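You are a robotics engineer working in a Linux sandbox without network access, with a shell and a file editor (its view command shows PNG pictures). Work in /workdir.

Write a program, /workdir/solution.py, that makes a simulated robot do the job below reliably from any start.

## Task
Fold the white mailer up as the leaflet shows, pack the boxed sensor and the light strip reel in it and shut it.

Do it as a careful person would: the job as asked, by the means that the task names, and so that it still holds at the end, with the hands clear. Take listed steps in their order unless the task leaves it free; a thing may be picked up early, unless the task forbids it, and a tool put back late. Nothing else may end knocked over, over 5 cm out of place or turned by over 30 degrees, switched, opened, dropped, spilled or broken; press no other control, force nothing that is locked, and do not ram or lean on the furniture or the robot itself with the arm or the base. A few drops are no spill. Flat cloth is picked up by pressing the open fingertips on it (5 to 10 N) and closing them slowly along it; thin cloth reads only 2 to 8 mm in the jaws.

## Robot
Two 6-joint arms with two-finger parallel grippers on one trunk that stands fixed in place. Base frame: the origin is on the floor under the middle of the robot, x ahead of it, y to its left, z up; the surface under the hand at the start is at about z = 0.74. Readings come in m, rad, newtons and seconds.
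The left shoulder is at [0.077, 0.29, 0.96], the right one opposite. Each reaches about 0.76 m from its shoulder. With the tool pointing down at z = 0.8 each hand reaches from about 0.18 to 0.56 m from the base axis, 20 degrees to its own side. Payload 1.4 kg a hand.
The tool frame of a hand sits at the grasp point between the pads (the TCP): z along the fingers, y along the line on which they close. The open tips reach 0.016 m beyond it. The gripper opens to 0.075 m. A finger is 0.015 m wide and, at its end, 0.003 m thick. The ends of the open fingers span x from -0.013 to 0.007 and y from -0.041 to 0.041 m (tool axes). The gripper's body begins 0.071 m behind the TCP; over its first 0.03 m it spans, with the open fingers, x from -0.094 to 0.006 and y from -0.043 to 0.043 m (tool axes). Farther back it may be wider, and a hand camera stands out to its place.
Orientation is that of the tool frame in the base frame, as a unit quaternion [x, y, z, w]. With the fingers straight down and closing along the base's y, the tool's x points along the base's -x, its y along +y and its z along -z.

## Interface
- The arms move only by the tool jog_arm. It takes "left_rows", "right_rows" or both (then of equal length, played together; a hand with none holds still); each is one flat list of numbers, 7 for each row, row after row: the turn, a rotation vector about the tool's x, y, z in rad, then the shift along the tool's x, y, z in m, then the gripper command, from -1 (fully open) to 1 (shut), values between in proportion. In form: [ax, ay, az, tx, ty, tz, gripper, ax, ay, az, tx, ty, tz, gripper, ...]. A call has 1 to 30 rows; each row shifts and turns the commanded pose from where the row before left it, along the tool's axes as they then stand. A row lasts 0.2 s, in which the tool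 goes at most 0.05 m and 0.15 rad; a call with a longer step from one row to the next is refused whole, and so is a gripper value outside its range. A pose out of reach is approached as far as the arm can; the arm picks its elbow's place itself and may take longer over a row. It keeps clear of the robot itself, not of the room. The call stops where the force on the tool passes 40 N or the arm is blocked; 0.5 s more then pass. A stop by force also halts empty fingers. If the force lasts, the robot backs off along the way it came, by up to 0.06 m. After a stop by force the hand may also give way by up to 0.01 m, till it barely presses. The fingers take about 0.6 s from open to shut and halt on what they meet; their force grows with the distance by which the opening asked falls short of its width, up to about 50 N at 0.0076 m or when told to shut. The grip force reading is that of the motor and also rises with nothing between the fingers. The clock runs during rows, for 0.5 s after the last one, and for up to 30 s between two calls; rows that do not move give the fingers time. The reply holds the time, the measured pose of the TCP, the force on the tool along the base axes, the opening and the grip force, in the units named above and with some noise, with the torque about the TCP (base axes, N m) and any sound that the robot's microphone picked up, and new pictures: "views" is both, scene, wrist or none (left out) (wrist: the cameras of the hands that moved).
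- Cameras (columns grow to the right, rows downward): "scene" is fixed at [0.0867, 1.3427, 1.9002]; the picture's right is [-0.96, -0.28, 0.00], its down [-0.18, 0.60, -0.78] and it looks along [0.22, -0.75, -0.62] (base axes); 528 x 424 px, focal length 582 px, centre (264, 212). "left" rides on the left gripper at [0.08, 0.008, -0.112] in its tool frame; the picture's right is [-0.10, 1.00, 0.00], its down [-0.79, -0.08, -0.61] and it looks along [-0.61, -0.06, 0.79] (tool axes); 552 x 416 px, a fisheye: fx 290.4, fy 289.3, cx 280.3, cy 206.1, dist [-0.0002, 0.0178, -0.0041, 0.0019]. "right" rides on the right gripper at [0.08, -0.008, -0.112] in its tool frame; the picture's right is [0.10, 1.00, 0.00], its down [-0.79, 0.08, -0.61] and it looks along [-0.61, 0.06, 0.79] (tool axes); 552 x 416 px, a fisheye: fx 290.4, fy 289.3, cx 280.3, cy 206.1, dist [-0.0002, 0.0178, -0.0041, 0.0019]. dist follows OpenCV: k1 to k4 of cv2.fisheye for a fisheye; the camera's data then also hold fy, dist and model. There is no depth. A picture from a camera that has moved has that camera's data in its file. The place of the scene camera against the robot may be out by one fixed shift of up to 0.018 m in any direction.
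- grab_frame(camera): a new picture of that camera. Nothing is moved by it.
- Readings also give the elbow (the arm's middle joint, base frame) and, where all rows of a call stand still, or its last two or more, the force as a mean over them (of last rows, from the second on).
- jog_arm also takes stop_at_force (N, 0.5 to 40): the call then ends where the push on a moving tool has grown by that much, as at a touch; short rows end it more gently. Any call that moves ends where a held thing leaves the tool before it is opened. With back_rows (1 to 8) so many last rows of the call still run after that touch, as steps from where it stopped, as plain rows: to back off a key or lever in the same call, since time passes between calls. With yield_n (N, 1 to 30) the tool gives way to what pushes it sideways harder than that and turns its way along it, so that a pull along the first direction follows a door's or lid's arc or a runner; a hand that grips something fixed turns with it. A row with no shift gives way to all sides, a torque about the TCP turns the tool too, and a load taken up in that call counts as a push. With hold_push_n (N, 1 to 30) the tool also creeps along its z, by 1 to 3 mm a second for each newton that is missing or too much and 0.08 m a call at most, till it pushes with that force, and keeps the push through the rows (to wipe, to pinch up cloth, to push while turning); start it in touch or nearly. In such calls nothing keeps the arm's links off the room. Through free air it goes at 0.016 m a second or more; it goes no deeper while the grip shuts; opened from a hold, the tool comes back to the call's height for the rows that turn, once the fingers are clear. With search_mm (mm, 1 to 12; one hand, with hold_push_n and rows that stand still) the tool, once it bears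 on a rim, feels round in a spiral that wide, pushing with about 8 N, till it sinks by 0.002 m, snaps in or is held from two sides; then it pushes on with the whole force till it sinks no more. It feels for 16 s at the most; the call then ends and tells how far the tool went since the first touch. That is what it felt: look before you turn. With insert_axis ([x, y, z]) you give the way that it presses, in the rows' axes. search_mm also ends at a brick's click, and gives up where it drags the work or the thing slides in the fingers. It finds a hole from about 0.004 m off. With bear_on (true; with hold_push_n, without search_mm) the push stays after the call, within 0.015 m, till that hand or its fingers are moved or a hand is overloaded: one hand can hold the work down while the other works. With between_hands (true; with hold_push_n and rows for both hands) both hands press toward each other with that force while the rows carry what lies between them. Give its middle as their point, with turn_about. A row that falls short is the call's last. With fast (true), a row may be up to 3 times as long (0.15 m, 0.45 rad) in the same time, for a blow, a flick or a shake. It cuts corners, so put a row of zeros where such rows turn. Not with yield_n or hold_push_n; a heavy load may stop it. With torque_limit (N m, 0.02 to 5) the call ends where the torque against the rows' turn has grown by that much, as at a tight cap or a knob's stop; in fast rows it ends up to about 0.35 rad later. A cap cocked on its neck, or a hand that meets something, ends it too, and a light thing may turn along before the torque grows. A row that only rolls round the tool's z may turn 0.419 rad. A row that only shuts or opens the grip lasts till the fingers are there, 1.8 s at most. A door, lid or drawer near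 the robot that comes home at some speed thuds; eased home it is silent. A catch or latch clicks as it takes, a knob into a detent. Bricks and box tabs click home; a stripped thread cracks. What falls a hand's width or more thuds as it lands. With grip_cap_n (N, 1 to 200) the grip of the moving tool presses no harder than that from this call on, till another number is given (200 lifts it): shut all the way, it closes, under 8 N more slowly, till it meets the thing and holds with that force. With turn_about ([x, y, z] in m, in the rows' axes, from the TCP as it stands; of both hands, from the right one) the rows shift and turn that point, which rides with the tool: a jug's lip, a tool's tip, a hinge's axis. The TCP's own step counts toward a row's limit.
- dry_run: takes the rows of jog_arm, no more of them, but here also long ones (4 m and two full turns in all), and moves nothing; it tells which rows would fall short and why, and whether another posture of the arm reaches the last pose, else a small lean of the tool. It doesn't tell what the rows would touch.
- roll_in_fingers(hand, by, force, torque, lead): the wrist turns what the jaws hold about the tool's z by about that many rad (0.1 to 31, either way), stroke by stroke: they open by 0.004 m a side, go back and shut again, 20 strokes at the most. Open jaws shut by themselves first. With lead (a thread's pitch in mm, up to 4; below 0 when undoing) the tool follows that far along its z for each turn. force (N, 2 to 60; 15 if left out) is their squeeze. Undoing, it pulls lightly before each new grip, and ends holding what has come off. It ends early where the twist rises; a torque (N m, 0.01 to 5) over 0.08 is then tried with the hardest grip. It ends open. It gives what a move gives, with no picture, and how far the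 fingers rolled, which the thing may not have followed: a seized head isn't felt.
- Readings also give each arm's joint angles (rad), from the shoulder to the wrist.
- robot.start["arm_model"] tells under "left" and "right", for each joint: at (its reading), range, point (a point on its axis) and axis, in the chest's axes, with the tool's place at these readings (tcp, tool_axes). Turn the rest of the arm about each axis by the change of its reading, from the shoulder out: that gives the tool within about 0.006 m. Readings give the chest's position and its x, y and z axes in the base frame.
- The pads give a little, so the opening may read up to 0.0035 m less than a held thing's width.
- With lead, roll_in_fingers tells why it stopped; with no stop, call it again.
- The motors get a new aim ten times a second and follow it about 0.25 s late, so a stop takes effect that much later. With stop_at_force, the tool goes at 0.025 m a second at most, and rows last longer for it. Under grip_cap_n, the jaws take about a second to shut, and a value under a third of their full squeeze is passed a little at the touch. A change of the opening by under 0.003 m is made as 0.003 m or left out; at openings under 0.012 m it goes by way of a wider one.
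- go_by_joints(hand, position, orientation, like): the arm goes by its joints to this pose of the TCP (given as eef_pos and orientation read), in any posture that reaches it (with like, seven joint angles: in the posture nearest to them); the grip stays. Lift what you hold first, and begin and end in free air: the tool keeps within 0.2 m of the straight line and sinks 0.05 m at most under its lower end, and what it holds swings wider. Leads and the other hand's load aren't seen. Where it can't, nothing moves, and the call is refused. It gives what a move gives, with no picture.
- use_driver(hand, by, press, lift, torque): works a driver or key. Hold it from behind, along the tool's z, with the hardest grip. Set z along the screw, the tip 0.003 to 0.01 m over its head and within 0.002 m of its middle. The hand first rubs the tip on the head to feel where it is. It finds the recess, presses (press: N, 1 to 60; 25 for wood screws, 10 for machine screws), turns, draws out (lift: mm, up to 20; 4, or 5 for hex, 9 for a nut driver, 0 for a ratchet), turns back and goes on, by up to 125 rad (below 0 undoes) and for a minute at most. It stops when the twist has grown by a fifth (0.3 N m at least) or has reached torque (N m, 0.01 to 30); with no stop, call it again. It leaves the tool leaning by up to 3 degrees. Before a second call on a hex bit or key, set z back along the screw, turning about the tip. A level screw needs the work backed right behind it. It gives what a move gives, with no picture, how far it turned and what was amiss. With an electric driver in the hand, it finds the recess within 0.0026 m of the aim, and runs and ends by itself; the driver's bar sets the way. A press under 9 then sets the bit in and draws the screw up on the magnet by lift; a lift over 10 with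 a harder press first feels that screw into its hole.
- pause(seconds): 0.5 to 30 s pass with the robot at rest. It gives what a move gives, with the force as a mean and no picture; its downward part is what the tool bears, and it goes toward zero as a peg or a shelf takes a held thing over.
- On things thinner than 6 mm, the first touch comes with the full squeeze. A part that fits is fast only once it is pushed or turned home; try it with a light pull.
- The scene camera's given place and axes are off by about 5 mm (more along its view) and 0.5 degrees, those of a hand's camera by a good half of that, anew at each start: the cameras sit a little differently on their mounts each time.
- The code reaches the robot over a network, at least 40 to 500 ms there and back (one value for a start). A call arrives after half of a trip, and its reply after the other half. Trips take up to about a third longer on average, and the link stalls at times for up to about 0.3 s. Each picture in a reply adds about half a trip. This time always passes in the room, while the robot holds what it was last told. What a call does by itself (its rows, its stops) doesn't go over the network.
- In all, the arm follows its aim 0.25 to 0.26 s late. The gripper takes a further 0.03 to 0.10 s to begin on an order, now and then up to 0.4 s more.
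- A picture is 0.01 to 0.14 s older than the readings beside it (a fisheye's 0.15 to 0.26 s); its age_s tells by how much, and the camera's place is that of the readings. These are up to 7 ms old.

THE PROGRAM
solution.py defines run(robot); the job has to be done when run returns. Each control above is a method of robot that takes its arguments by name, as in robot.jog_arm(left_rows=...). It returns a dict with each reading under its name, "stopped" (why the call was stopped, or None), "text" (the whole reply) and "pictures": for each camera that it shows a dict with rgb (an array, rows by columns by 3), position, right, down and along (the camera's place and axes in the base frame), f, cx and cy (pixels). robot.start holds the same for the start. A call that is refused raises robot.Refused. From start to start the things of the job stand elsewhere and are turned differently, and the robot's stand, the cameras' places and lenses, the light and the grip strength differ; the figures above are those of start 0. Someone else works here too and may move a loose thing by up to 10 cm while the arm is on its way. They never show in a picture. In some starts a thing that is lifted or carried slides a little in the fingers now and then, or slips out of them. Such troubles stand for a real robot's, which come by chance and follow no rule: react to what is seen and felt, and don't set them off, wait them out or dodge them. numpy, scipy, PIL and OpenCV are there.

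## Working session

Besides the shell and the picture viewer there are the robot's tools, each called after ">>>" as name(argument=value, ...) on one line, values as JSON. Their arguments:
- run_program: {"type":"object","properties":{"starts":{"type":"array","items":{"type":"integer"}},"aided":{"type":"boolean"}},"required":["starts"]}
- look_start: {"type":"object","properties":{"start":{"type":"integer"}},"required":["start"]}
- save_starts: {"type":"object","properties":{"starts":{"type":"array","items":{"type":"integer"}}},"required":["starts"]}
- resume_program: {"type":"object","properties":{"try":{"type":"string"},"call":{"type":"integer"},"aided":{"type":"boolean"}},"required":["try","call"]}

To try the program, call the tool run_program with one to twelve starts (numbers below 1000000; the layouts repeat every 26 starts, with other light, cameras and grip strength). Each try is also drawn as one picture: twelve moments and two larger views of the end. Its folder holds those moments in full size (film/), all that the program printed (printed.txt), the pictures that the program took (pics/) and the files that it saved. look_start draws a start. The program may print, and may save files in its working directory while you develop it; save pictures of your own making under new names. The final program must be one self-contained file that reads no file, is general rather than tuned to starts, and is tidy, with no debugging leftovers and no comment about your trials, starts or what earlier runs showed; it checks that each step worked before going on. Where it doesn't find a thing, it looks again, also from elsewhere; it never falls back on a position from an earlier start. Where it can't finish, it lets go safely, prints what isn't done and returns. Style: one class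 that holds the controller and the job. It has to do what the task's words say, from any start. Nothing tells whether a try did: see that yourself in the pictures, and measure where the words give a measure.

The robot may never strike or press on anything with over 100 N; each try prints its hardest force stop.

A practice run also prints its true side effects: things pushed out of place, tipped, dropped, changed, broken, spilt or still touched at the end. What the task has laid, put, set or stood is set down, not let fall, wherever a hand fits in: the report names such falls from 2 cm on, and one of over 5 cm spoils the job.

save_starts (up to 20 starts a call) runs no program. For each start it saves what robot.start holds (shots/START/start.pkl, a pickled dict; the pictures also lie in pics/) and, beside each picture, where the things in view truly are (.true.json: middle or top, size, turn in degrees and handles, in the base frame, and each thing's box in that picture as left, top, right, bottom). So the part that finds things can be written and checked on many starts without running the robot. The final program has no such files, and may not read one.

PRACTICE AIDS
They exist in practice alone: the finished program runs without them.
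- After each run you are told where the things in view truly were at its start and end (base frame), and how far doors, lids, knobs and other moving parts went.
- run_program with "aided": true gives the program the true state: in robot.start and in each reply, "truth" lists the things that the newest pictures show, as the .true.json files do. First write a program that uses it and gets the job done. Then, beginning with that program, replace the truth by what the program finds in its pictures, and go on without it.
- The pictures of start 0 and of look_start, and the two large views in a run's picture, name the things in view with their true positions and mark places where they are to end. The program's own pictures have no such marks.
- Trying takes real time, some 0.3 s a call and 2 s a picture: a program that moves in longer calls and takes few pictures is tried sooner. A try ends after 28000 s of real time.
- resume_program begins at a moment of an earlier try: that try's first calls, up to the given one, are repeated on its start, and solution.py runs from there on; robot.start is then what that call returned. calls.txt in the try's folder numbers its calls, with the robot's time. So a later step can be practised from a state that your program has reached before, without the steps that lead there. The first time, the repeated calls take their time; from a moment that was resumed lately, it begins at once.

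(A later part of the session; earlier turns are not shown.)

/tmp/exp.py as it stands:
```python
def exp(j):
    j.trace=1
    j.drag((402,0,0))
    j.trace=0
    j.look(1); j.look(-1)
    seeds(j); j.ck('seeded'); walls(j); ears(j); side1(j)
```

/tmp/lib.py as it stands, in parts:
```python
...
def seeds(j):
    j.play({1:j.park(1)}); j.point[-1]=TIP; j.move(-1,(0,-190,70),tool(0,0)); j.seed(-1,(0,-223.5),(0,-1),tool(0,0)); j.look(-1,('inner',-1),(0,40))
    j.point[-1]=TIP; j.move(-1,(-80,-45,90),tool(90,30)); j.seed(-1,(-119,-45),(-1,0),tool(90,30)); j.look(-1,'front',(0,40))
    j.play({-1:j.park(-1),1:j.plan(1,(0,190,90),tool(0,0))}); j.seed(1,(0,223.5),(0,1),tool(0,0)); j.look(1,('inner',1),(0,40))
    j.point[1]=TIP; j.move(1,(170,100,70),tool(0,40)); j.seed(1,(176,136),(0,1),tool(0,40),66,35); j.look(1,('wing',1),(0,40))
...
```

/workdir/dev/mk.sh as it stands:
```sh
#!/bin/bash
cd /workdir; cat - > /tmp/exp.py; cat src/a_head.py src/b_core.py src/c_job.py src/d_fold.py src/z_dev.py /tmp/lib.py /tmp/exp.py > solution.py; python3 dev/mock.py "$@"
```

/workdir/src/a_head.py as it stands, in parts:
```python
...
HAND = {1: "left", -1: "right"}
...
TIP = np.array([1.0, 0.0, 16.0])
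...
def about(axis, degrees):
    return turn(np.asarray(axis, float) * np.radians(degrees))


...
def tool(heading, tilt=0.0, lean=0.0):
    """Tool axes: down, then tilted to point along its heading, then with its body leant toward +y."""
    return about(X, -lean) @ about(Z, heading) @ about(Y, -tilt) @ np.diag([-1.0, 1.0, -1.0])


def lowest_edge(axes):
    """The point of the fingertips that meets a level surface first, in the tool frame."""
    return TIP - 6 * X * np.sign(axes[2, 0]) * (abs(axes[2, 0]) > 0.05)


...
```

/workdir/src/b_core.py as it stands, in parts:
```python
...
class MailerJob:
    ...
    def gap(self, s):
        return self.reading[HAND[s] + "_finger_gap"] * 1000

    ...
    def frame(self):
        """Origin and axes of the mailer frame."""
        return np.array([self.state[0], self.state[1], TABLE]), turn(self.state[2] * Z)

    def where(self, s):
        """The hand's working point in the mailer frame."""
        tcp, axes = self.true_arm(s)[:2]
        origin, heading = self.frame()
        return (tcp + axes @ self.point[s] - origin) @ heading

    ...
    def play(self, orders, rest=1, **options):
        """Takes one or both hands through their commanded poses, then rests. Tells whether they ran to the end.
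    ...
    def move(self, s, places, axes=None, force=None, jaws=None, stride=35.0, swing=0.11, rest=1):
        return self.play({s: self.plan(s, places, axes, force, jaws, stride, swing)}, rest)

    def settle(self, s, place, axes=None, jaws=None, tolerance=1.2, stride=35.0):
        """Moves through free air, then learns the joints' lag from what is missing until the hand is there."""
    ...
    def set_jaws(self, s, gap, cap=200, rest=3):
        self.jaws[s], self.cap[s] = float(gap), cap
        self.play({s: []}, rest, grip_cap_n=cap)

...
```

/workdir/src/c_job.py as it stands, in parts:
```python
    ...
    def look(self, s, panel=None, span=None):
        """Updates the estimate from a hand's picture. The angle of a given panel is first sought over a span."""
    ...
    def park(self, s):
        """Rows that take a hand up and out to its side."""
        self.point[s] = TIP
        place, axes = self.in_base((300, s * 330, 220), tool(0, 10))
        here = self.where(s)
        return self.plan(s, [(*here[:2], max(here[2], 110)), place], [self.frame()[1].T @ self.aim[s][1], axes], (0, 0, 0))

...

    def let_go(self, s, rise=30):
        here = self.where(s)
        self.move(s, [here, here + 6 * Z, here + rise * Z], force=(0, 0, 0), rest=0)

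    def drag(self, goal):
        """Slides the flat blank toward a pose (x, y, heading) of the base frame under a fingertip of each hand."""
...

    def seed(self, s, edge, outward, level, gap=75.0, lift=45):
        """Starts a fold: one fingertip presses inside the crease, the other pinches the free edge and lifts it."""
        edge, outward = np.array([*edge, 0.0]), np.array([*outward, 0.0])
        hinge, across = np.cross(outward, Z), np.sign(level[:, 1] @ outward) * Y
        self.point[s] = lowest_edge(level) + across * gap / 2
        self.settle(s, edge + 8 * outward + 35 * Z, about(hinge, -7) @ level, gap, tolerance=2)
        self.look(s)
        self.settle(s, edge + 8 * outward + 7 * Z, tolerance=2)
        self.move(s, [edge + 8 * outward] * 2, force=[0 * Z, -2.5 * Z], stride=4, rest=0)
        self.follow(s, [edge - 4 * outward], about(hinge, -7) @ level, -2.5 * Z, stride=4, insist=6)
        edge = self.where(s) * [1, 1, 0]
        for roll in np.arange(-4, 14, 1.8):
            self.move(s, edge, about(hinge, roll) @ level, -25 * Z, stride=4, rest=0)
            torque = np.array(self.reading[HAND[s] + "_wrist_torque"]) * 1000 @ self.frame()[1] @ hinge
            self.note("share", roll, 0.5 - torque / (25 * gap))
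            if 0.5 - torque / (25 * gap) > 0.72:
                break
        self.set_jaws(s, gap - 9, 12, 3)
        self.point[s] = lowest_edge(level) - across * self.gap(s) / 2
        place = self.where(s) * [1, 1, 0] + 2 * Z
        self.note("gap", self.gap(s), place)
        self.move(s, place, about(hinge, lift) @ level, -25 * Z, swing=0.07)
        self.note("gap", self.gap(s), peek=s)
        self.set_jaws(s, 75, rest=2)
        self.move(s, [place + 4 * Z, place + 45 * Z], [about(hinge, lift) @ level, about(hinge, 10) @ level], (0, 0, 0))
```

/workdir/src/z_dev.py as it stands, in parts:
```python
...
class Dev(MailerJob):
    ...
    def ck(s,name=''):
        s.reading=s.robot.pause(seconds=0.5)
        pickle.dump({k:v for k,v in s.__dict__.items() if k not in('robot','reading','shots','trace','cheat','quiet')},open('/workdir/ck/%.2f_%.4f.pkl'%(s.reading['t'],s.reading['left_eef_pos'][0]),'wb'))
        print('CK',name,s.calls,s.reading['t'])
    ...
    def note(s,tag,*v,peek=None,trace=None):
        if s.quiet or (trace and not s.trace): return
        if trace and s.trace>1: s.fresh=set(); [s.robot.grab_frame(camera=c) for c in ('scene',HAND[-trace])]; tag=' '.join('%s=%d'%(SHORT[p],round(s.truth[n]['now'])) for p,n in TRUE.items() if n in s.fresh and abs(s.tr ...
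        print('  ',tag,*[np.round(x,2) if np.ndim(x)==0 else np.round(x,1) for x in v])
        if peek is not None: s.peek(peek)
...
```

```bash
cd /workdir; cat dev/view.py; cat dev/zoom.py; python3 dev/view.py 053_start11 3,5,6,9 2 1.5
```

```text
import sys,pickle,cv2,numpy as np,glob
# usage: view.py run idx-range cols scale
run=glob.glob('/workdir/runs/%s*'%sys.argv[1])[0]
S=pickle.load(open(run+'/shots.pkl','rb'))
idx=eval('np.r_[%s]'%sys.argv[2]) if len(sys.argv)>2 and sys.argv[2]!='all' else range(len(S))
cols=int(sys.argv[3]) if len(sys.argv)>3 else 3
sc=float(sys.argv[4]) if len(sys.argv)>4 else 1
ims=[]
for i in idx:
    if i>=len(S): continue
    im=S[i]['pic']['rgb'][:,:,::-1].copy()
    im=(255*(im/255.)**0.7).astype(np.uint8)
    im=cv2.resize(im,(int(552*sc),int(416*sc)),interpolation=cv2.INTER_AREA if sc<1 else cv2.INTER_CUBIC)
    cv2.putText(im,'%d %s %s'%(i,S[i]['cam'][0],S[i]['tag']),(4,14),0,0.5,(0,255,255),1,cv2.LINE_AA); ims.append(im)
while len(ims)%cols: ims.append(ims[0]*0)
cv2.imwrite('/tmp/m.png',np.vstack([np.hstack(ims[i:i+cols]) for i in range(0,len(ims),cols)]))
print(len(S))
import sys,pickle,cv2,numpy as np,glob
# zoom.py run idx x0,y0,x1,y1 scale cols
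run=glob.glob('/workdir/runs/%s*'%sys.argv[1])[0]; S=pickle.load(open(run+'/shots.pkl','rb'))
idx=eval('np.r_[%s]'%sys.argv[2]); x0,y0,x1,y1=eval(sys.argv[3]); sc=float(sys.argv[4]); cols=int(sys.argv[5]); ims=[]
for i in idx:
    im=S[i]['pic']['rgb'][y0:y1,x0:x1,::-1]; im=(255*(im/255.)**0.7).astype(np.uint8)
    im=cv2.resize(im,None,fx=sc,fy=sc,interpolation=cv2.INTER_CUBIC)
    cv2.putText(im,'%d %s'%(i,S[i]['tag']),(4,14),0,0.5,(0,255,255),1,cv2.LINE_AA); ims.append(im)
while len(ims)%cols: ims.append(ims[0]*0)
cv2.imwrite('/tmp/m.png',np.vstack([np.hstack(ims[i:i+cols]) for i in range(0,len(ims),cols)]))
40
```

View /tmp/m.png

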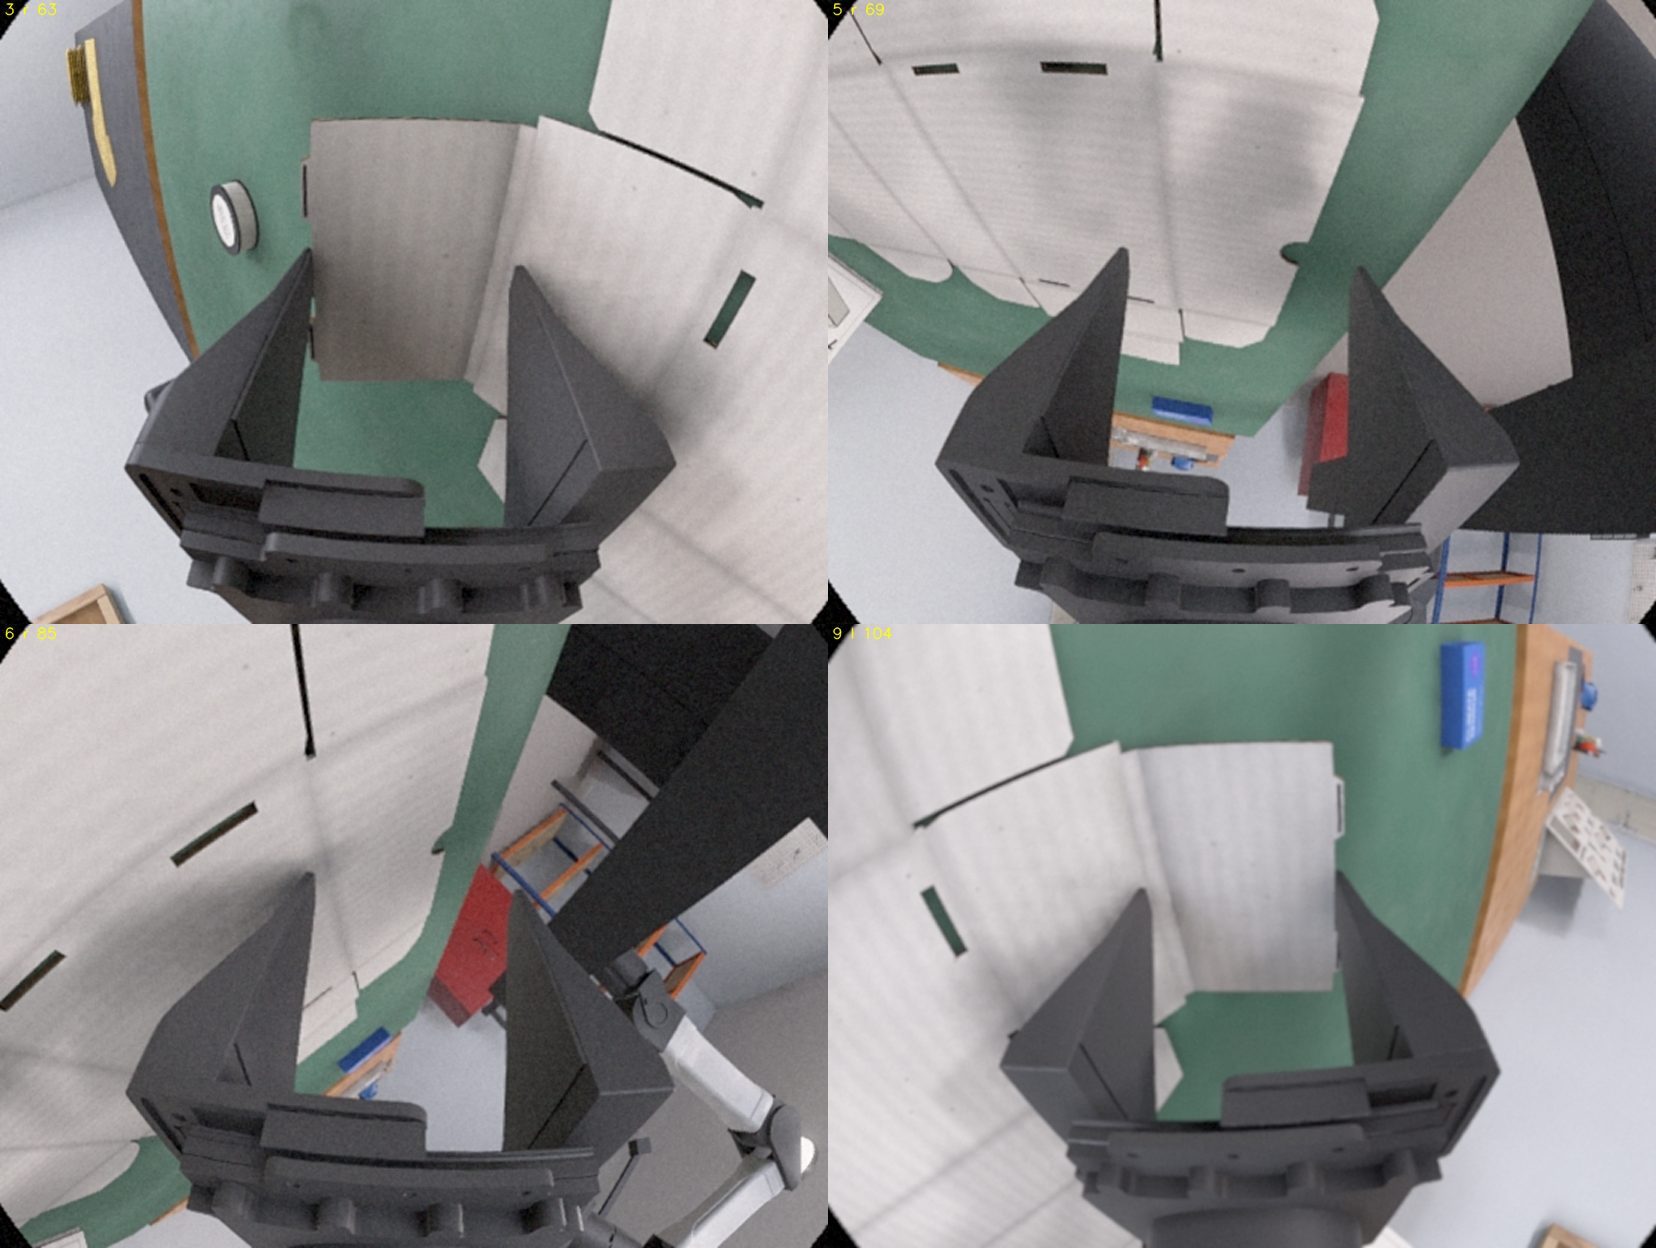

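```bash
cd /workdir; ls runs | tail -15; for r in 044 045; do echo == $r; sed -n '/def seed(/,/# ----/p' runs/${r}_*/solution.py | head -40; grep -n -B1 -A8 'share' runs/${r}_*/printed.txt | head -60; done; tail -20 runs/045*/solution.py
```

```text
039_start11
040_start11
041_start11
042_start11
043_start11
044_start11
045_start11
046_start11
047_start11
048_start11
049_start11
050_start11
051_start11
052_start11
053_start11
== 044
    def seed(self, s, place, outward, tilt, heading, force, cap, lift=45):
        """Starts a fold: one fingertip presses inside the crease, the other pinches the free edge and lifts it."""
        outward = np.array([*outward, 0.0])
        hinge, level = np.cross(outward, Z), tool(heading, tilt)
        inner = -np.sign(level[:, 1] @ outward)
        self.point[s] = lowest_edge(level) + inner * 37.5 * Y
        x, y = place
        self.settle(s, (x, y, 35), about(hinge, -2.2) @ level, 75, tolerance=2)
        self.look(s)
        self.settle(s, (x, y, 8))
        self.bear_down(s, x, y, about(hinge, -2.2) @ level, force, 0.5 + 0.2 * inner)
        self.set_jaws(s, 0, cap, 5)
        self.note("gap", self.gap(s), self.where(s))
        self.point[s] = lowest_edge(level) + inner * self.gap(s) / 2 * Y
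        place = self.where(s) * [1, 1, 0] + 2 * Z
        self.move(s, place, about(hinge, lift) @ level, swing=0.07)
        self.note("gap", self.gap(s), peek=s)
        self.set_jaws(s, 75, rest=2)
        self.move(s, [place + 4 * Z, place + 45 * Z], [about(hinge, lift) @ level, about(hinge, 10) @ level], (0, 0, 0))

    # ---------------------------------------------------------------- folding
== 045
    def seed(self, s, place, outward, tilt, heading, force, cap, lift=45):
        """Starts a fold: one fingertip presses inside the crease, the other pinches the free edge and lifts it."""
        outward = np.array([*outward, 0.0])
        hinge, level = np.cross(outward, Z), tool(heading, tilt)
        inner = -np.sign(level[:, 1] @ outward)
        self.point[s] = lowest_edge(level) + inner * 37.5 * Y
        x, y = place
        self.settle(s, (x, y, 35), about(hinge, -2.2) @ level, 75, tolerance=2)
        self.look(s)
        self.settle(s, (x, y, 8))
        self.bear_down(s, x, y, about(hinge, -2.2) @ level, force, 0.5 + 0.2 * inner)
        self.set_jaws(s, 0, cap, 5)
        self.note("gap", self.gap(s), self.where(s))
        self.point[s] = lowest_edge(level) + inner * self.gap(s) / 2 * Y
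        place = self.where(s) * [1, 1, 0] + 2 * Z
        self.move(s, place, about(hinge, lift) @ level, swing=0.07)
        self.note("gap", self.gap(s), peek=s)
        self.set_jaws(s, 75, rest=2)
        self.move(s, [place + 4 * Z, place + 45 * Z], [about(hinge, lift) @ level, about(hinge, 10) @ level], (0, 0, 0))

    # ---------------------------------------------------------------- folding
        if trace and s.trace>1: s.fresh=set(); [s.robot.grab_frame(camera=c) for c in ('scene',HAND[-trace])]; tag=' '.join('%s=%d'%(SHORT[p],round(s.truth[n]['now'])) for p,n in TRUE.items() if n in s.fresh and abs(s.truth[n]['now']-s.angle(p))>3)
        print('  ',tag,*[np.round(x,2) if np.ndim(x)==0 else np.round(x,1) for x in v])
        if peek is not None: s.peek(peek)
    def say(s,h): print('  ',HAND[h][0],s.where(h),'F',np.array(s.reading[HAND[h]+'_force'])@s.frame()[1],'g%.1f'%s.gap(h))
def run(robot):
    j=Dev(robot)
    try: exp(j)
    except AssertionError: print('ASSERT')
    finally: pickle.dump(j.shots,open('shots.pkl','wb'))
def seta(j,**k):
    for p,n in SHORT.items():
        if n in k: j.state[ANGLE[p]]=np.radians(k[n])
def exp(j):
    j.adopt(); j.look(-1); j.look(1); j.trace=0
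    j.move(-1,(-100,-60,130),tool(60,20)); j.move(1,(-10,170,120),tool(0,10,30),jaws=0)
    j.pin(1,-15,149,tool(0,12,32),26); j.raise_front(); j.look(-1); j.ck('front')
    j.move(-1,(0,-200,150),tool(0,10,-30)); j.look(-1)
    j.fold_back_ear(-1); j.look(-1); j.fold_front_ear(-1); j.look(-1); j.look(1); j.ck('right ears')
    j.let_go(1,80); j.move(-1,(-15,-150,110),tool(0,12,-32),jaws=0); j.pin(-1,-15,-149,tool(0,12,-32),26); j.look(1)
    j.fold_back_ear(1); j.look(1); j.fold_front_ear(1); j.look(1); j.look(-1); j.ck('left ears')
```

```bash
cd /workdir; python3 - <<'E'
p='src/c_job.py'; t=open(p).read()
t=t.replace("""self.note("share", roll, 0.5 - torque / (25 * gap))""","""self.note("share", roll, 0.5 - torque / (25 * gap), self.where(s), self.felt(s))""")
t=t.replace("""    def let_go(self""","""    def felt(self, s):
        \"\"\"The force on a hand, in the mailer frame.\"\"\"
        return np.array(self.reading[HAND[s] + "_force"]) @ self.frame()[1]

    def let_go(self""")
open(p,'w').write(t)
E
dev/mk.sh ck41.0 <<'E'
def exp(j):
    j.drag((402,0,0))
    j.look(1); j.look(-1); j.ck('flat')
    j.trace=1
    j.play({1:j.park(1)}); j.point[-1]=TIP; j.move(-1,(-80,-45,90),tool(90,30)); j.seed(-1,(-119,-45),(-1,0),tool(90,30)); j.look(-1,'front',(0,40))
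E
```

```text
mock t=35
```

>>> resume_program(try="052_start11", call=37, aided=true)

```text
start 11: the program ran to its end; ended at 82 s after 34 calls; force stops 1, the hardest at 40 N; side effects: none; picture: runs/054_start11/film.png
truly, at the start (base frame, m): white mailer middle [0.413, 0.002, 0.741], turned -74.0 degrees; boxed sensor middle [0.352, 0.436, 0.749], turned -175.0 degrees; white mailer inside top [0.417, 0.003, 0.743], turned -74.0 degrees; light strip reel middle [0.461, -0.386, 0.748], turned -156.0 degrees; white mailer right front ear middle [0.36, -0.132, 0.741], turned to -0.0 degrees (shut 90.0, open 0.0); white mailer right outer wall middle [0.447, -0.118, 0.741], turned to -0.0 degrees (shut 90.0, open 0.0); white mailer right wall top middle [0.456, -0.152, 0.741], turned to 0.0 degrees (shut 90.0, open 0.0); white mailer right inner wall middle [0.465, -0.185, 0.741], turned to 0.0 degrees (shut 90.0, open 0.0); white mailer left inner wall middle [0.361, 0.189, 0.741], turned to 0.0 degrees (shut 90.0, open 0.0); white mailer left wall top middle [0.37, 0.156, 0.741], turned to 0.0 degrees (shut 90.0, open 0.0); white mailer front wall middle [0.329, -0.021, 0.741], turned to 0.0 degrees (shut 90.0, open 0.0); white mailer left outer wall middle [0.379, 0.123, 0.741], turned to -0.0 degrees (shut 90.0, open 0.0); white mailer left front ear middle [0.299, 0.09, 0.741], turned to -0.0 degrees (shut 90.0, open 0.0); white mailer left back ear middle [0.466, 0.136, 0.741], turned to 0.0 degrees (shut 90.0, open 0.0); white mailer right back ear middle [0.527, -0.085, 0.741], turned to 0.0 degrees (shut 90.0, open 0.0); white mailer back wall middle [0.498, 0.026, 0.741], turned to -0.0 degrees (shut 90.0, open 0.0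)
truly, at the end (base frame, m): white mailer middle [0.396, -0.006, 0.742], turned -90.0 degrees; boxed sensor middle [0.352, 0.436, 0.749], turned -175.0 degrees; white mailer inside top [0.4, -0.006, 0.743], turned -90.0 degrees; light strip reel middle [0.461, -0.386, 0.748], turned -156.0 degrees; white mailer front wall middle [0.309, -0.006, 0.742], turned to 0.9 degrees (shut 90.0, open 0.0); white mailer right front ear middle [0.31, -0.121, 0.742], turned to 0.0 degrees (shut 90.0, open 0.0); white mailer right outer wall middle [0.396, -0.131, 0.742], turned to 0.0 degrees (shut 90.0, open 0.0); white mailer right wall top middle [0.396, -0.166, 0.742], turned to -0.0 degrees (shut 90.0, open 0.0); white mailer right inner wall middle [0.396, -0.2, 0.742], turned to 0.0 degrees (shut 90.0, open 0.0); white mailer left front ear middle [0.31, 0.109, 0.742], turned to 0.0 degrees (shut 90.0, open 0.0); white mailer back wall middle [0.484, -0.006, 0.742], turned to -0.0 degrees (shut 90.0, open 0.0); white mailer right back ear middle [0.483, -0.121, 0.742], turned to 0.0 degrees (shut 90.0, open 0.0); white mailer left outer wall middle [0.396, 0.119, 0.742], turned to 0.0 degrees (shut 90.0, open 0.0); white mailer left wall top middle [0.396, 0.154, 0.742], turned to -0.0 degrees (shut 90.0, open 0.0); white mailer left back ear middle [0.483, 0.109, 0.742], turned to 0.0 degrees (shut 90.0, open 0.0); white mailer left inner wall middle [0.396, 0.188, 0.742], turned to 0.0 degrees (shut 90.0, open 0.0)
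truly, parts that move: white mailer right front ear turns from 90 (shut) to 0 (open) degrees: -0 at the start, -0 to -0 on the way, 0 at the end; white mailer right outer wall turns from 90 (shut) to 0 (open) degrees: -0 at the start, -0 to -0 on the way, 0 at the end; white mailer right wall top turns from 90 (shut) to 0 (open) degrees: 0 at the start, 0 to 0 on the way, -0 at the end; white mailer right inner wall turns from 90 (shut) to 0 (open) degrees: 0 at the start, 0 to 0 on the way, 0 at the end; white mailer left inner wall turns from 90 (shut) to 0 (open) degrees: 0 at the start, 0 to 0 on the way, 0 at the end; white mailer left wall top turns from 90 (shut) to 0 (open) degrees: 0 at the start, 0 to 0 on the way, -0 at the end; white mailer front wall turns from 90 (shut) to 0 (open) degrees: 0 at the start, 0 to 0.9 on the way, 0.9 at the end; white mailer left outer wall turns from 90 (shut) to 0 (open) degrees: -0 at the start, -0 to -0 on the way, 0 at the end
   drag 1.37 1 [  0 190   0] [   0 -190    0]
   expected [401.    0.6] -0.1
  #0 look  | 398 0 0.6 d [-1.8 -5.3] -0.6 
  #1 look  | 398 -0 0.3 d [-2.2 -4.8] -0.3 
CK flat 44 48.5
  #2 look  | 397 1 0.4 d [-1.4 -5.7] -0.4 
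   follow [-115.  -45.    0.] [12.4  2.8 -0.8] [ 0.   0.  -2.5]
   follow [-115.  -45.    0.] [12.   2.8 -0.7] [ 1.2  0.5 -4. ]
   follow [-115.  -45.    0.] [11.7  2.7 -0.5] [ 2.3  0.9 -5.5]
   follow [-115.  -45.    0.] [11.4  2.7 -0.5] [ 3.3  1.3 -6.8]
   follow [-115.  -45.    0.] [10.9  2.4 -0.7] [ 4.4  1.7 -8.1]
   follow [-115.  -45.    0.] [10.5  2.4 -0.7] [ 5.4  2.1 -9.4]
   follow [-115.  -45.    0.] [10.5  2.4 -0.6] [ 5.4  2.1 -9.4]
   share -4.0 -0.0 [-127.9  -50.8   -1.2] [-1.4 -1.2 27.1]
   share -2.2 0.47 [-128.9  -51.7   -2.8] [-5.6 -1.  27.8]
   share -0.4 0.97 [-129.   -53.4   -3.8] [-8.6 -1.  27.2]
   gap 66.6 [-55.3 -51.9   2. ]
   !! 67 ['stopped in row 14 (right hand): the force on the tool passed its limit at 40 N (the readings are from after the stop); the commanded pose is now the
   gap 65.5
  #3  F=1 | 397 1 0.4 d [-1.4 -5.7] -0.4 
  #4 look F=1(0) | 401 1 0.3 d [-5.3 -6.7] -0.3
```

```bash
cd /workdir; for r in 049 050 051; do echo == $r; cut -c1-200 runs/${r}_*/printed.txt | head -50; done; sed -n '/def seed(/,/# ----/p' runs/051_*/solution.py
```

```text
== 049
   drag 0.1 1 [-65 149] [  65 -149]
   missing [43.9 -8.9  0.3] [18.1 -4.2  0.1]
  #0 look  | 390 3 0.5 d [ 0.1 -4.1] -0.5 
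  #1 look  | 392 5 0.7 d [-1.7 -6.2] -0.7 
CK dragged 34 38.6
  #2 look  | 392 4 0.7 d [-2.4 -5.2] -0.7 
   share -4.0 0.0
   share -2.2 0.25
   share -0.4 0.75
   gap 74.2 [  -2.8 -136.1    2. ]
   gap 58.1
  #3  Ri=50 | 392 4 0.7 d [-1.4  9.8] -1.7 
  #4 LOOKFAIL Rt=0 Ri=22 | 392 4 0.7 d [-0.4 11.8] -1.7 
   again True [390.4  14.1] 0.4
  #6 look Ri=22(22) | 393 19 -0.3 d [-1.2 -2.8] -0.7 
   share -4.0 -0.01
   share -2.2 0.09
   share -0.4 0.72
   share 1.4 0.94
   gap 74.5 [ -1.  142.8   2. ]
   !! 70 ['stopped in row 13 (left hand): the force on the tool passed its limit at 40 N (the readings are from after the stop); the commanded pose is now the 
   gap 54.7
  #7  Lt=4 Li=46 Ri=22 | 393 19 -0.3 d [ -1.2 -14.8] 0.3 
  #8 look Lt=0(21) Li=22(0) Ri=22(22) | 392 7 -0.0 d [-0.2 -2.7] 0.0 
  #9 look Li=22(22) | 394 5 0.1 d [-2.  -0.6] -0.1 
   share -4.0 -0.03
   share -2.2 0.29
   share -0.4 0.73
   gap 58.3 [171.9  71.    2. ]
   gap 50.6
  #10  Li=21 Lw=38 | 394 5 0.1 d [-3.  -4.6] -2.1 
  #11 look Li=21(22) Lw=15(13) | 393 -1 -0.8 d [-3.   1.1] -1.2 
  #12 look Li=21(22) Ri=22(22) | 389 5 -1.0 d [ 0.5 -4.8] -1.0 
   share -4.0 -0.01
   share -2.2 0.03
   share -0.4 0.82
   gap 61.4 [-59.1 -51.7   2. ]
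   gap 20.2
  #13  F=3 Ri=22 | 389 5 -1.0 d [-0.5 -4.8] -1.0 
  #14 look F=3(2) Li=21(22) Ri=21(22) | 396 4 -1.0 d [-4.9 -5.3] -0.0 
CK seeded 118 166.1
== 050
   drag 0.1 1 [-65 149] [  65 -149]
   drag [10.2 -8.2 -0.5] [-4.4  7.4 -0.2] [ 1.1 -1.3 -0. ] [-0.4  0.9  0. ]
   drag [22.7 -7.9 -0.5] [5.8 4.7 0. ] [ 3.4 -2.3 -0. ] [ 0.3  1.5 -0. ]
   drag [34.6 -8.  -0.2] [15.7  3.1  0.2] [ 6.5 -3.2 -0. ] [ 1.8  2.  -0. ]
   drag [33.4 -7.2 -0.7] [10.  -1.6 -0.2] [ 7.7 -3.2 -0. ] [ 2.9  1.9 -0. ]
   drag [-53.7  27.9 -26.2] [-9.2 -8.3 -3.9] [2.3 0.3 0. ] [2.1 1.  0. ]
   drag [-32.5  13.  -13.3] [-12.2  -7.9  -3.9] [-0.3  1.4  0. ] [0.9 0.  0. ]
   missing [-32.5  13.  -13.3] [-12.2  -7.9  -3.9]
  #0 look  | 399 -3 0.2 d [-0.9 -4.5] -0.2 
  #1 look  | 401 -1 0.1 d [-2.7 -6.2] -0.1 
CK dragged 39 42.6
  #2 look  | 400 -2 0.1 d [-1.6 -5.2] -0.1 
   share -4.0 0.04
   share -2.2 0.35
   share -0.4 0.64
   share 1.4 0.96
   gap 74.3 [   1.1 -143.4    2. ]
   gap 69.1
  #3  Rt=14 Ri=36 | 400 -2 0.1 d [-0.6 -1.2] -1.1 
  #4 look Rt=0(9) Ri=12(0) | 398 5 0.2 d [ 0.9 -8. ] -1.2 
  #5 look Ri=12(12) | 400 1 -0.1 d [-1.4 -4.2] -0.9 
   share -4.0 -0.01
   share -2.2 0.22
   share -0.4 0.67
   share 1.4 0.92
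   gap 73.4 [ -1.8 147.    2. ]
   gap 65.2
  #6  Lt=11 Li=37 Ri=12 | 400 1 -0.1 d [-1.4 -4.2] -0.9 
  #7 look Lt=1(12) Li=13(0) Ri=12(12) | 399 1 -0.3 d [-0.  -4.9] -0.7 
== 051
   Rbe=85 Ro=58 [  -5.  -136.2   74. ] [ 2.3 -1.6 -3.1] [0.  2.  0.3]
   Rbe=87 Ro=73 [  -5.  -114.5   83. ] [ 1.8 -1.3 -2.6] [ 0.4  2.2 -0.8]
   Rfe=90 Rbe=90 Ro=90 Ri=26 [ -5.  -88.8  85.4] [ 0.3 -2.3 -1.9] [ 0.7  2.2 -2.1]
   Rfe=90 Rbe=90 Ro=90 Rt=9 Ri=34 [ -5.  -84.6  83.2] [ 0.8 -0.3  2.4] [ 0.6  4.1 -4.7]
   Rfe=91 Rbe=90 Ro=90 Rt=18 Ri=44 [ -5.  -81.   80.9] [0.8 0.2 4. ] [ 0.5  5.3 -8.3]
   Rfe=93 Rbe=89 Ro=89 Rt=56 Ri=47 [ -5.  -76.5  76.3] [0.1 1.5 5.1] [  0.3   2.7 -10.8]
   Rfe=94 Rbe=89 Ro=89 Rt=61 Ri=55 [ -5.  -73.7  70.6] [-0.1  5.5  7. ] [ -0.   -1.3 -11.5]
   Rfe=95 Rbe=90 Ro=90 Rt=58 Ri=68 [ -5.  -72.8  64.3] [0.  4.  3.4] [ -0.2  -1.4 -11.1]
   Rfe=91 Rbe=89 Ro=89 Rt=54 Ri=84 [ -5.  -73.8  58.2] [1.4 0.2 6.9] [ -0.1  -0.6 -11.4]
   Rfe=89 Rbe=89 Ro=88 Rt=53 Ri=82 [ -5.  -64.2  51.5] [3.2 3.1 2.2] [-0.6 -1.7 -1.5]
   Rfe=89 Rbe=89 Ro=88 Rt=52 Ri=81 [ -5.  -58.5  39.4] [ 0.6 -3.9 -3.5] [-0.2 -0.9  0.3]
   Rfe=89 Rbe=89 Ro=89 Rt=48 Ri=99 [ -5.  -64.7  29.2] [-3.6  0.4 -6.5] [ 0.1 -1.2  0.7]
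  #1  F=76 B=86 Lfe=84 Lbe=88 Lo=36 Li=19 Lw=3 Rfe=89 Ro=89 Rt=48 Ri=99 | 371 4 8.0 d [ 3. -4.] 1.0 
CK rolled 390 484.4
   r [ -0.3 -95.2  27.7] F [-3.  -2.7  4.1] g11.5
  #3  F=77 B=87 Lfe=84 Lbe=87 Lo=36 Li=19 Lw=3 Rfe=90 Rbe=90 Ro=90 Rt=51 Ri=123 | 371 4 8.0 d [ 4. -5.] 2.0 
   r [ -0.3 -95.3  27.7] F [-2.5 -1.   3.7] g11.5
  #5  F=78 B=87 Lfe=84 Lbe=87 Lo=36 Li=19 Lw=3 Rfe=90 Rbe=90 Ro=90 Rt=51 Ri=123 | 371 4 8.0 d [ 4. -5.] 2.0 
CK squeezed 397 489.6
   r [ -2.8 -96.6  26.4] F [-1. -1.  1.] g9.7
  #6  F=79 B=87 Lfe=84 Lbe=88 Lo=36 Li=19 Lw=3 Rfe=90 Rbe=90 Ro=90 Rt=54 Ri=123 | 371 4 8.0 d [ 3. -4.] 1.0 
   r [ -4.  -96.4  25.8] F [ 1.7 -0.8 17. ] g9.2
  #7  F=80 B=87 Lfe=84 Lbe=88 Lo=36 Li=19 Lw=3 Rfe=90 Rbe=90 Ro=90 Rt=56 Ri=122 | 371 4 8.0 d [ 3. -4.] 1.0 
   r [ -6.9 -97.3  24. ] F [ 1.5 -1.1 22.4] g8.3
  #8  F=80 B=87 Lfe=84 Lbe=88 Lo=36 Li=19 Lw=3 Rfe=90 Rbe=90 Ro=90 Rt=58 Ri=122 | 371 4 8.0 d [ 3. -4.] 1.0 
  #10  F=76 B=86 LID=-1 Lfe=84 Lbe=86 Lo=36 Li=19 Lw=3 Rfe=85 Rt=31 Ri=72 Rw=1 | 371 4 8.0 d [ 5. -6.] 2.0 
    def seed(self, s, edge, outward, level, gap=75.0, cap=9, lift=45, shut=20):
        """Starts a fold: one fingertip presses inside the crease, the other pinches the free edge and lifts it."""
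        edge, outward = np.array([*edge, 0.0]), np.array([*outward, 0.0])
        hinge, across = np.cross(outward, Z), np.sign(level[:, 1] @ outward) * Y
        self.point[s] = lowest_edge(level) + across * gap / 2
        self.settle(s, edge + 8 * outward + 35 * Z, about(hinge, -7) @ level, gap, tolerance=2)
        self.look(s)
        self.settle(s, edge + 8 * outward + 7 * Z, tolerance=2)
        self.move(s, [edge + 8 * outward] * 2, force=[0 * Z, -2.5 * Z], stride=4, rest=0)
        self.follow(s, [edge - 4 * outward], about(hinge, -7) @ level, -2.5 * Z, stride=4, insist=6)
        edge = self.where(s) * [1, 1, 0]
        for roll in np.arange(-4, 14, 1.8):
            self.move(s, edge, about(hinge, roll) @ level, -25 * Z, stride=4, rest=0)
            torque = np.array(self.reading[HAND[s] + "_wrist_torque"]) * 1000 @ self.frame()[1] @ hinge
            self.note("share", roll, 0.5 - torque / (25 * gap))
            if 0.5 - torque / (25 * gap) > 0.72:
                break
        self.set_jaws(s, gap - shut, cap, 3)
        self.point[s] = lowest_edge(level) - across * self.gap(s) / 2
        place = self.where(s) * [1, 1, 0] + 2 * Z
        self.note("gap", self.gap(s), place)
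        self.move(s, place, about(hinge, lift) @ level, -25 * Z, swing=0.07)
        self.note("gap", self.gap(s), peek=s)
        self.set_jaws(s, 75, rest=2)
        self.move(s, [place + 4 * Z, place + 45 * Z], [about(hinge, lift) @ level, about(hinge, 10) @ level], (0, 0, 0))

    # ---------------------------------------------------------------- folding
```

```bash
cd /workdir; python3 - <<'E'
p='src/c_job.py'; t=open(p).read()
a=t.index("        self.settle(s, edge + 8 * outward + 35 * Z"); b=t.index("        self.set_jaws(s, 75, rest=2)")
t=t[:a]+'''        edge = edge + clear * outward
        self.settle(s, edge + 35 * Z, about(hinge, -3) @ level, gap, tolerance=2)
        self.look(s)
        self.settle(s, edge + 8 * Z, tolerance=1.2)
        self.move(s, [edge] * 2, force=[0 * Z, -6 * Z], stride=4, rest=0)
        roll = -3.0
        for _ in range(8):
            self.move(s, edge, about(hinge, roll) @ level, -25 * Z, stride=4, rest=0)
            share = 0.5 - np.array(self.reading[HAND[s] + "_wrist_torque"]) * 1000 @ self.frame()[1] @ hinge / (25 * gap)
            self.note("share", roll, share, self.where(s), self.felt(s))
            if 0.62 < share < 0.9:
                break
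            roll += np.clip(3.5 * (0.76 - share), -1.2, 1.8)
        self.set_jaws(s, gap - 16, 12, 4)
        self.set_jaws(s, self.gap(s) - 6, 12, 1)
        self.point[s] = lowest_edge(level) - across * self.gap(s) / 2
        place = self.where(s) * [1, 1, 0] + 2 * Z
        self.note("gap", self.gap(s), place)
        self.move(s, [place] * 2, [about(hinge, part * lift) @ level for part in (0.4, 1)], [-23 * Z, -17 * Z], swing=0.07)
        self.note("gap", self.gap(s), self.where(s), self.felt(s), peek=s)
'''+t[b:]
t=t.replace("gap=75.0, lift=45):","gap=75.0, lift=45, clear=4.0):")
open(p,'w').write(t)
E
dev/mk.sh ck48.5 <<'E'
def exp(j):
    seeds(j); j.ck('seeded')
E
```

```text
mock t=95
```

>>> resume_program(try="054_start11", call=44, aided=true)

```text
start 11: the program ran to its end; ended at 188 s after 81 calls; force stops 0; side effects: none; picture: runs/055_start11/film.png
truly, at the start (base frame, m): white mailer middle [0.413, 0.002, 0.741], turned -74.0 degrees; boxed sensor middle [0.352, 0.436, 0.749], turned -175.0 degrees; white mailer inside top [0.417, 0.003, 0.743], turned -74.0 degrees; light strip reel middle [0.461, -0.386, 0.748], turned -156.0 degrees; white mailer right front ear middle [0.36, -0.132, 0.741], turned to -0.0 degrees (shut 90.0, open 0.0); white mailer right outer wall middle [0.447, -0.118, 0.741], turned to -0.0 degrees (shut 90.0, open 0.0); white mailer right wall top middle [0.456, -0.152, 0.741], turned to 0.0 degrees (shut 90.0, open 0.0); white mailer right inner wall middle [0.465, -0.185, 0.741], turned to 0.0 degrees (shut 90.0, open 0.0); white mailer left inner wall middle [0.361, 0.189, 0.741], turned to 0.0 degrees (shut 90.0, open 0.0); white mailer left wall top middle [0.37, 0.156, 0.741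], turned to 0.0 degrees (shut 90.0, open 0.0); white mailer front wall middle [0.329, -0.021, 0.741], turned to 0.0 degrees (shut 90.0, open 0.0); white mailer left outer wall middle [0.379, 0.123, 0.741], turned to -0.0 degrees (shut 90.0, open 0.0); white mailer left front ear middle [0.299, 0.09, 0.741], turned to -0.0 degrees (shut 90.0, open 0.0); white mailer left back ear middle [0.466, 0.136, 0.741], turned to 0.0 degrees (shut 90.0, open 0.0); white mailer right back ear middle [0.527, -0.085, 0.741], turned to 0.0 degrees (shut 90.0, open 0.0); white mailer back wall middle [0.498, 0.026, 0.741], turned to -0.0 degrees (shut 90.0, open 0.0)
truly, at the end (base frame, m): white mailer middle [0.396, -0.005, 0.742], turned -89.0 degrees; boxed sensor middle [0.352, 0.436, 0.749], turned -175.0 degrees; white mailer inside top [0.4, -0.005, 0.743], turned -89.0 degrees; light strip reel middle [0.461, -0.386, 0.748], turned -156.0 degrees; white mailer left lid wing middle [0.57, 0.101, 0.744], turned to 7.0 degrees (shut 90.0, open 0.0); white mailer left back ear middle [0.482, 0.11, 0.742], turned to 0.1 degrees (shut 90.0, open 0.0); white mailer lid middle [0.571, -0.004, 0.741], turned to 0.0 degrees (shut 90.0, open 0.0); white mailer back wall middle [0.484, -0.005, 0.742], turned to -0.0 degrees (shut 90.0, open 0.0); white mailer tuck flap middle [0.653, -0.003, 0.742], turned to 0.1 degrees (shut 90.0, open 0.0); white mailer left outer wall middle [0.395, 0.12, 0.742], turned to 0.0 degrees (shut 90.0, open 0.0); white mailer left wall top middle [0.395, 0.154, 0.742], turned to 0.3 degrees (shut 90.0, open 0.0); white mailer left inner wall middle [0.394, 0.189, 0.744], turned to 4.8 degrees (shut 90.0, open 0.0); white mailer right lid wing middle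 [0.572, -0.109, 0.742], turned to 0.0 degrees (shut 90.0, open 0.0); white mailer right back ear middle [0.484, -0.12, 0.742], turned to 0.0 degrees (shut 90.0, open 0.0); white mailer left front ear middle [0.309, 0.109, 0.745], turned to 0.0 degrees (shut 90.0, open 0.0); leaflet middle [0.834, 0.021, 0.873], turned -83.0 degrees
truly, parts that move: white mailer right front ear turns from 90 (shut) to 0 (open) degrees: -0 at the start, -0 to 0.1 on the way, 0.1 at the end; white mailer right outer wall turns from 90 (shut) to 0 (open) degrees: -0 at the start, -0.1 to -0 on the way, 0 at the end; white mailer right wall top turns from 90 (shut) to 0 (open) degrees: 0 at the start, 0 to 10.8 on the way, 0.2 at the end; white mailer right inner wall turns from 90 (shut) to 0 (open) degrees: 0 at the start, 0 to 39.9 on the way, 14.5 at the end; white mailer left inner wall turns from 90 (shut) to 0 (open) degrees: 0 at the start, 0 to 4.8 on the way, 4.8 at the end; white mailer left wall top turns from 90 (shut) to 0 (open) degrees: 0 at the start, 0 to 0.3 on the way, 0.3 at the end; white mailer front wall turns from 90 (shut) to 0 (open) degrees: 0 at the start, 0 to 6.3 on the way, 6.3 at the end; white mailer left outer wall turns from 90 (shut) to 0 (open) degrees: -0 at the start, -0 to -0 on the way, 0 at the end
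  #0 look  | 398 1 0.4 d [-1.7 -5.7] -0.4 
   share -3.0 -0.02 [  -4.2 -228.8   -1.8] [ 0.7 -0.7 26.5]
   share -1.2 0.67 [  -4.5 -227.5   -2.3] [-2.6 -6.4 25.1]
   gap 68.2 [  -4.4 -155.     2. ]
   gap 61.7 [  -5.3 -153.5   -0.6] [-2.7 -2.  16.5]
  #1  Rt=11 Ri=40 | 398 1 0.4 d [-0.7 -6.7] -0.4 
  #2 look Ri=14(12) | 395 5 1.1 d [ 1.8 -8.7] -1.1 
  #3 look Ri=14(15) | 397 4 0.6 d [-0.1 -8.3] -0.6 
   share -3.0 0.11 [-124.4  -47.6   -1.7] [ 0.4  1.2 18.4]
   share -1.2 0.49 [-123.1  -48.    -1.9] [-4.7  0.2 26.1]
   share -0.25 0.84 [-123.7  -49.4   -3.6] [-7.3 -0.5 26.3]
   gap 70.4 [-49.9 -48.4   2. ]
   gap 63.5 [-45.8 -45.9   0.3] [-1.  -0.4 16. ]
  #4  F=6 Ri=14 | 397 4 0.6 d [-0.1 -8.3] -0.6 
  #5 look F=6(5) Ri=14(15) | 402 3 0.4 d [-5.2 -7. ] -0.4 
  #6 look F=6(6) Ri=14(15) | 399 0 0.7 d [-2.1 -4. ] -0.7 
   share -3.0 -0.0 [  0.5 228.1  -1.9] [ 0.3 -0.3 23.9]
   share -1.2 0.57 [ -0.1 226.4  -2.8] [-1.6  4.8 23.7]
   share -0.53 0.57 [ -0.2 226.3  -2.9] [-2.3  4.7 24.7]
   share 0.13 0.63 [ -0.1 226.4  -2.8] [-0.5  5.6 24.8]
   gap 68.9 [ -0.3 153.5   2. ]
   gap 61.6 [ -0.8 153.2  -1.8] [-1.9  2.  16.8]
  #7  F=6 Li=5 Ri=14 | 399 0 0.7 d [-2.1 -5. ] -0.7 
  #8 look F=6(6) Li=5(4) Ri=14(15) | 397 -2 0.6 d [ 1.1 -3.1] -0.6 
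  #9 look F=6(6) Li=5(5) | 399 -4 0.7 d [-0.6 -0.9] -0.7 
   share -3.0 0.06 [165.4 145.  -12.5] [-0.9  0.4 25.8]
   share -1.2 0.72 [164.1 143.4 -14.2] [-2.9  4.4 25.4]
   gap 60.7 [164.8  79.7   2. ]
   gap 54.7 [170.6  78.8  -4. ] [ 0.7  1.2 15.3]
  #10  F=6 Li=5 Lw=7 | 399 -4 0.7 d [-0.6 -0.9] -0.7 
  #11 look F=6(6) Li=5(5) Lw=7(4) | 397 -7 1.5 d [-1.1  1.7] -0.5 
CK seeded 125 187.9
```

```bash
cd /workdir; grep -h "j.seed(" runs/0[34]*/solution.py | sort | uniq -c | cut -c1-260; for r in 036 037 038 039 040 041 042 043; do echo == $r; grep -A2 'gap' runs/${r}_*/printed.txt | cut -c1-120| head -24; done
```

```text
      3     j.move(-1,(0,-153,70),tool(0,0)); j.seed(-1,(0,-154),(0,-1),0,0,25,9); assert j.look(-1,('inner',-1),(0,40))
      1     j.move(1,(0,153,90),tool(0,0)); j.seed(1,(0,154),(0,1),0,0,25,9); j.look(1,('inner',1),(0,40))
      1     j.move(1,(180,73,70),tool(0,35)); j.seed(1,(180,136),(0,1),tool(0,35),62,9,35); j.look(1,('wing',1),(0,40))
      2     j.move(1,(180,73,70),tool(0,35)); j.seed(1,(180,73),(0,1),35,0,25,9,35); j.look(1,('wing',1),(0,40)); j.ck('seeded')
      2     j.play({-1:j.park(-1),1:j.plan(1,(0,153,90),tool(0,0))}); j.seed(1,(0,154),(0,1),0,0,25,9); assert j.look(1,('inner',1),(0,40))
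      1     j.play({-1:j.park(-1),1:j.plan(1,(0,190,90),tool(0,0))}); j.seed(1,(0,223.5),(0,1),tool(0,0)); j.look(1,('top',1),(0,40))
      1     j.play({1:j.park(1)}); j.point[-1]=TIP; j.move(-1,(0,-190,70),tool(0,0)); j.seed(-1,(0,-223.5),(0,-1),tool(0,0)); j.look(-1,('top',-1),(0,40))
      1     j.seed(-1,(-119,-45),(-1,0),tool(90,30),72,12); j.look(-1,'front',(0,40)); j.ck('seeded')
      3     j.seed(-1,(-47,-45),(-1,0),30,90,30,12); assert j.look(-1,'front',(0,40))
== 036
== 037
== 038
== 039
== 040
== 041
== 042
== 043
```

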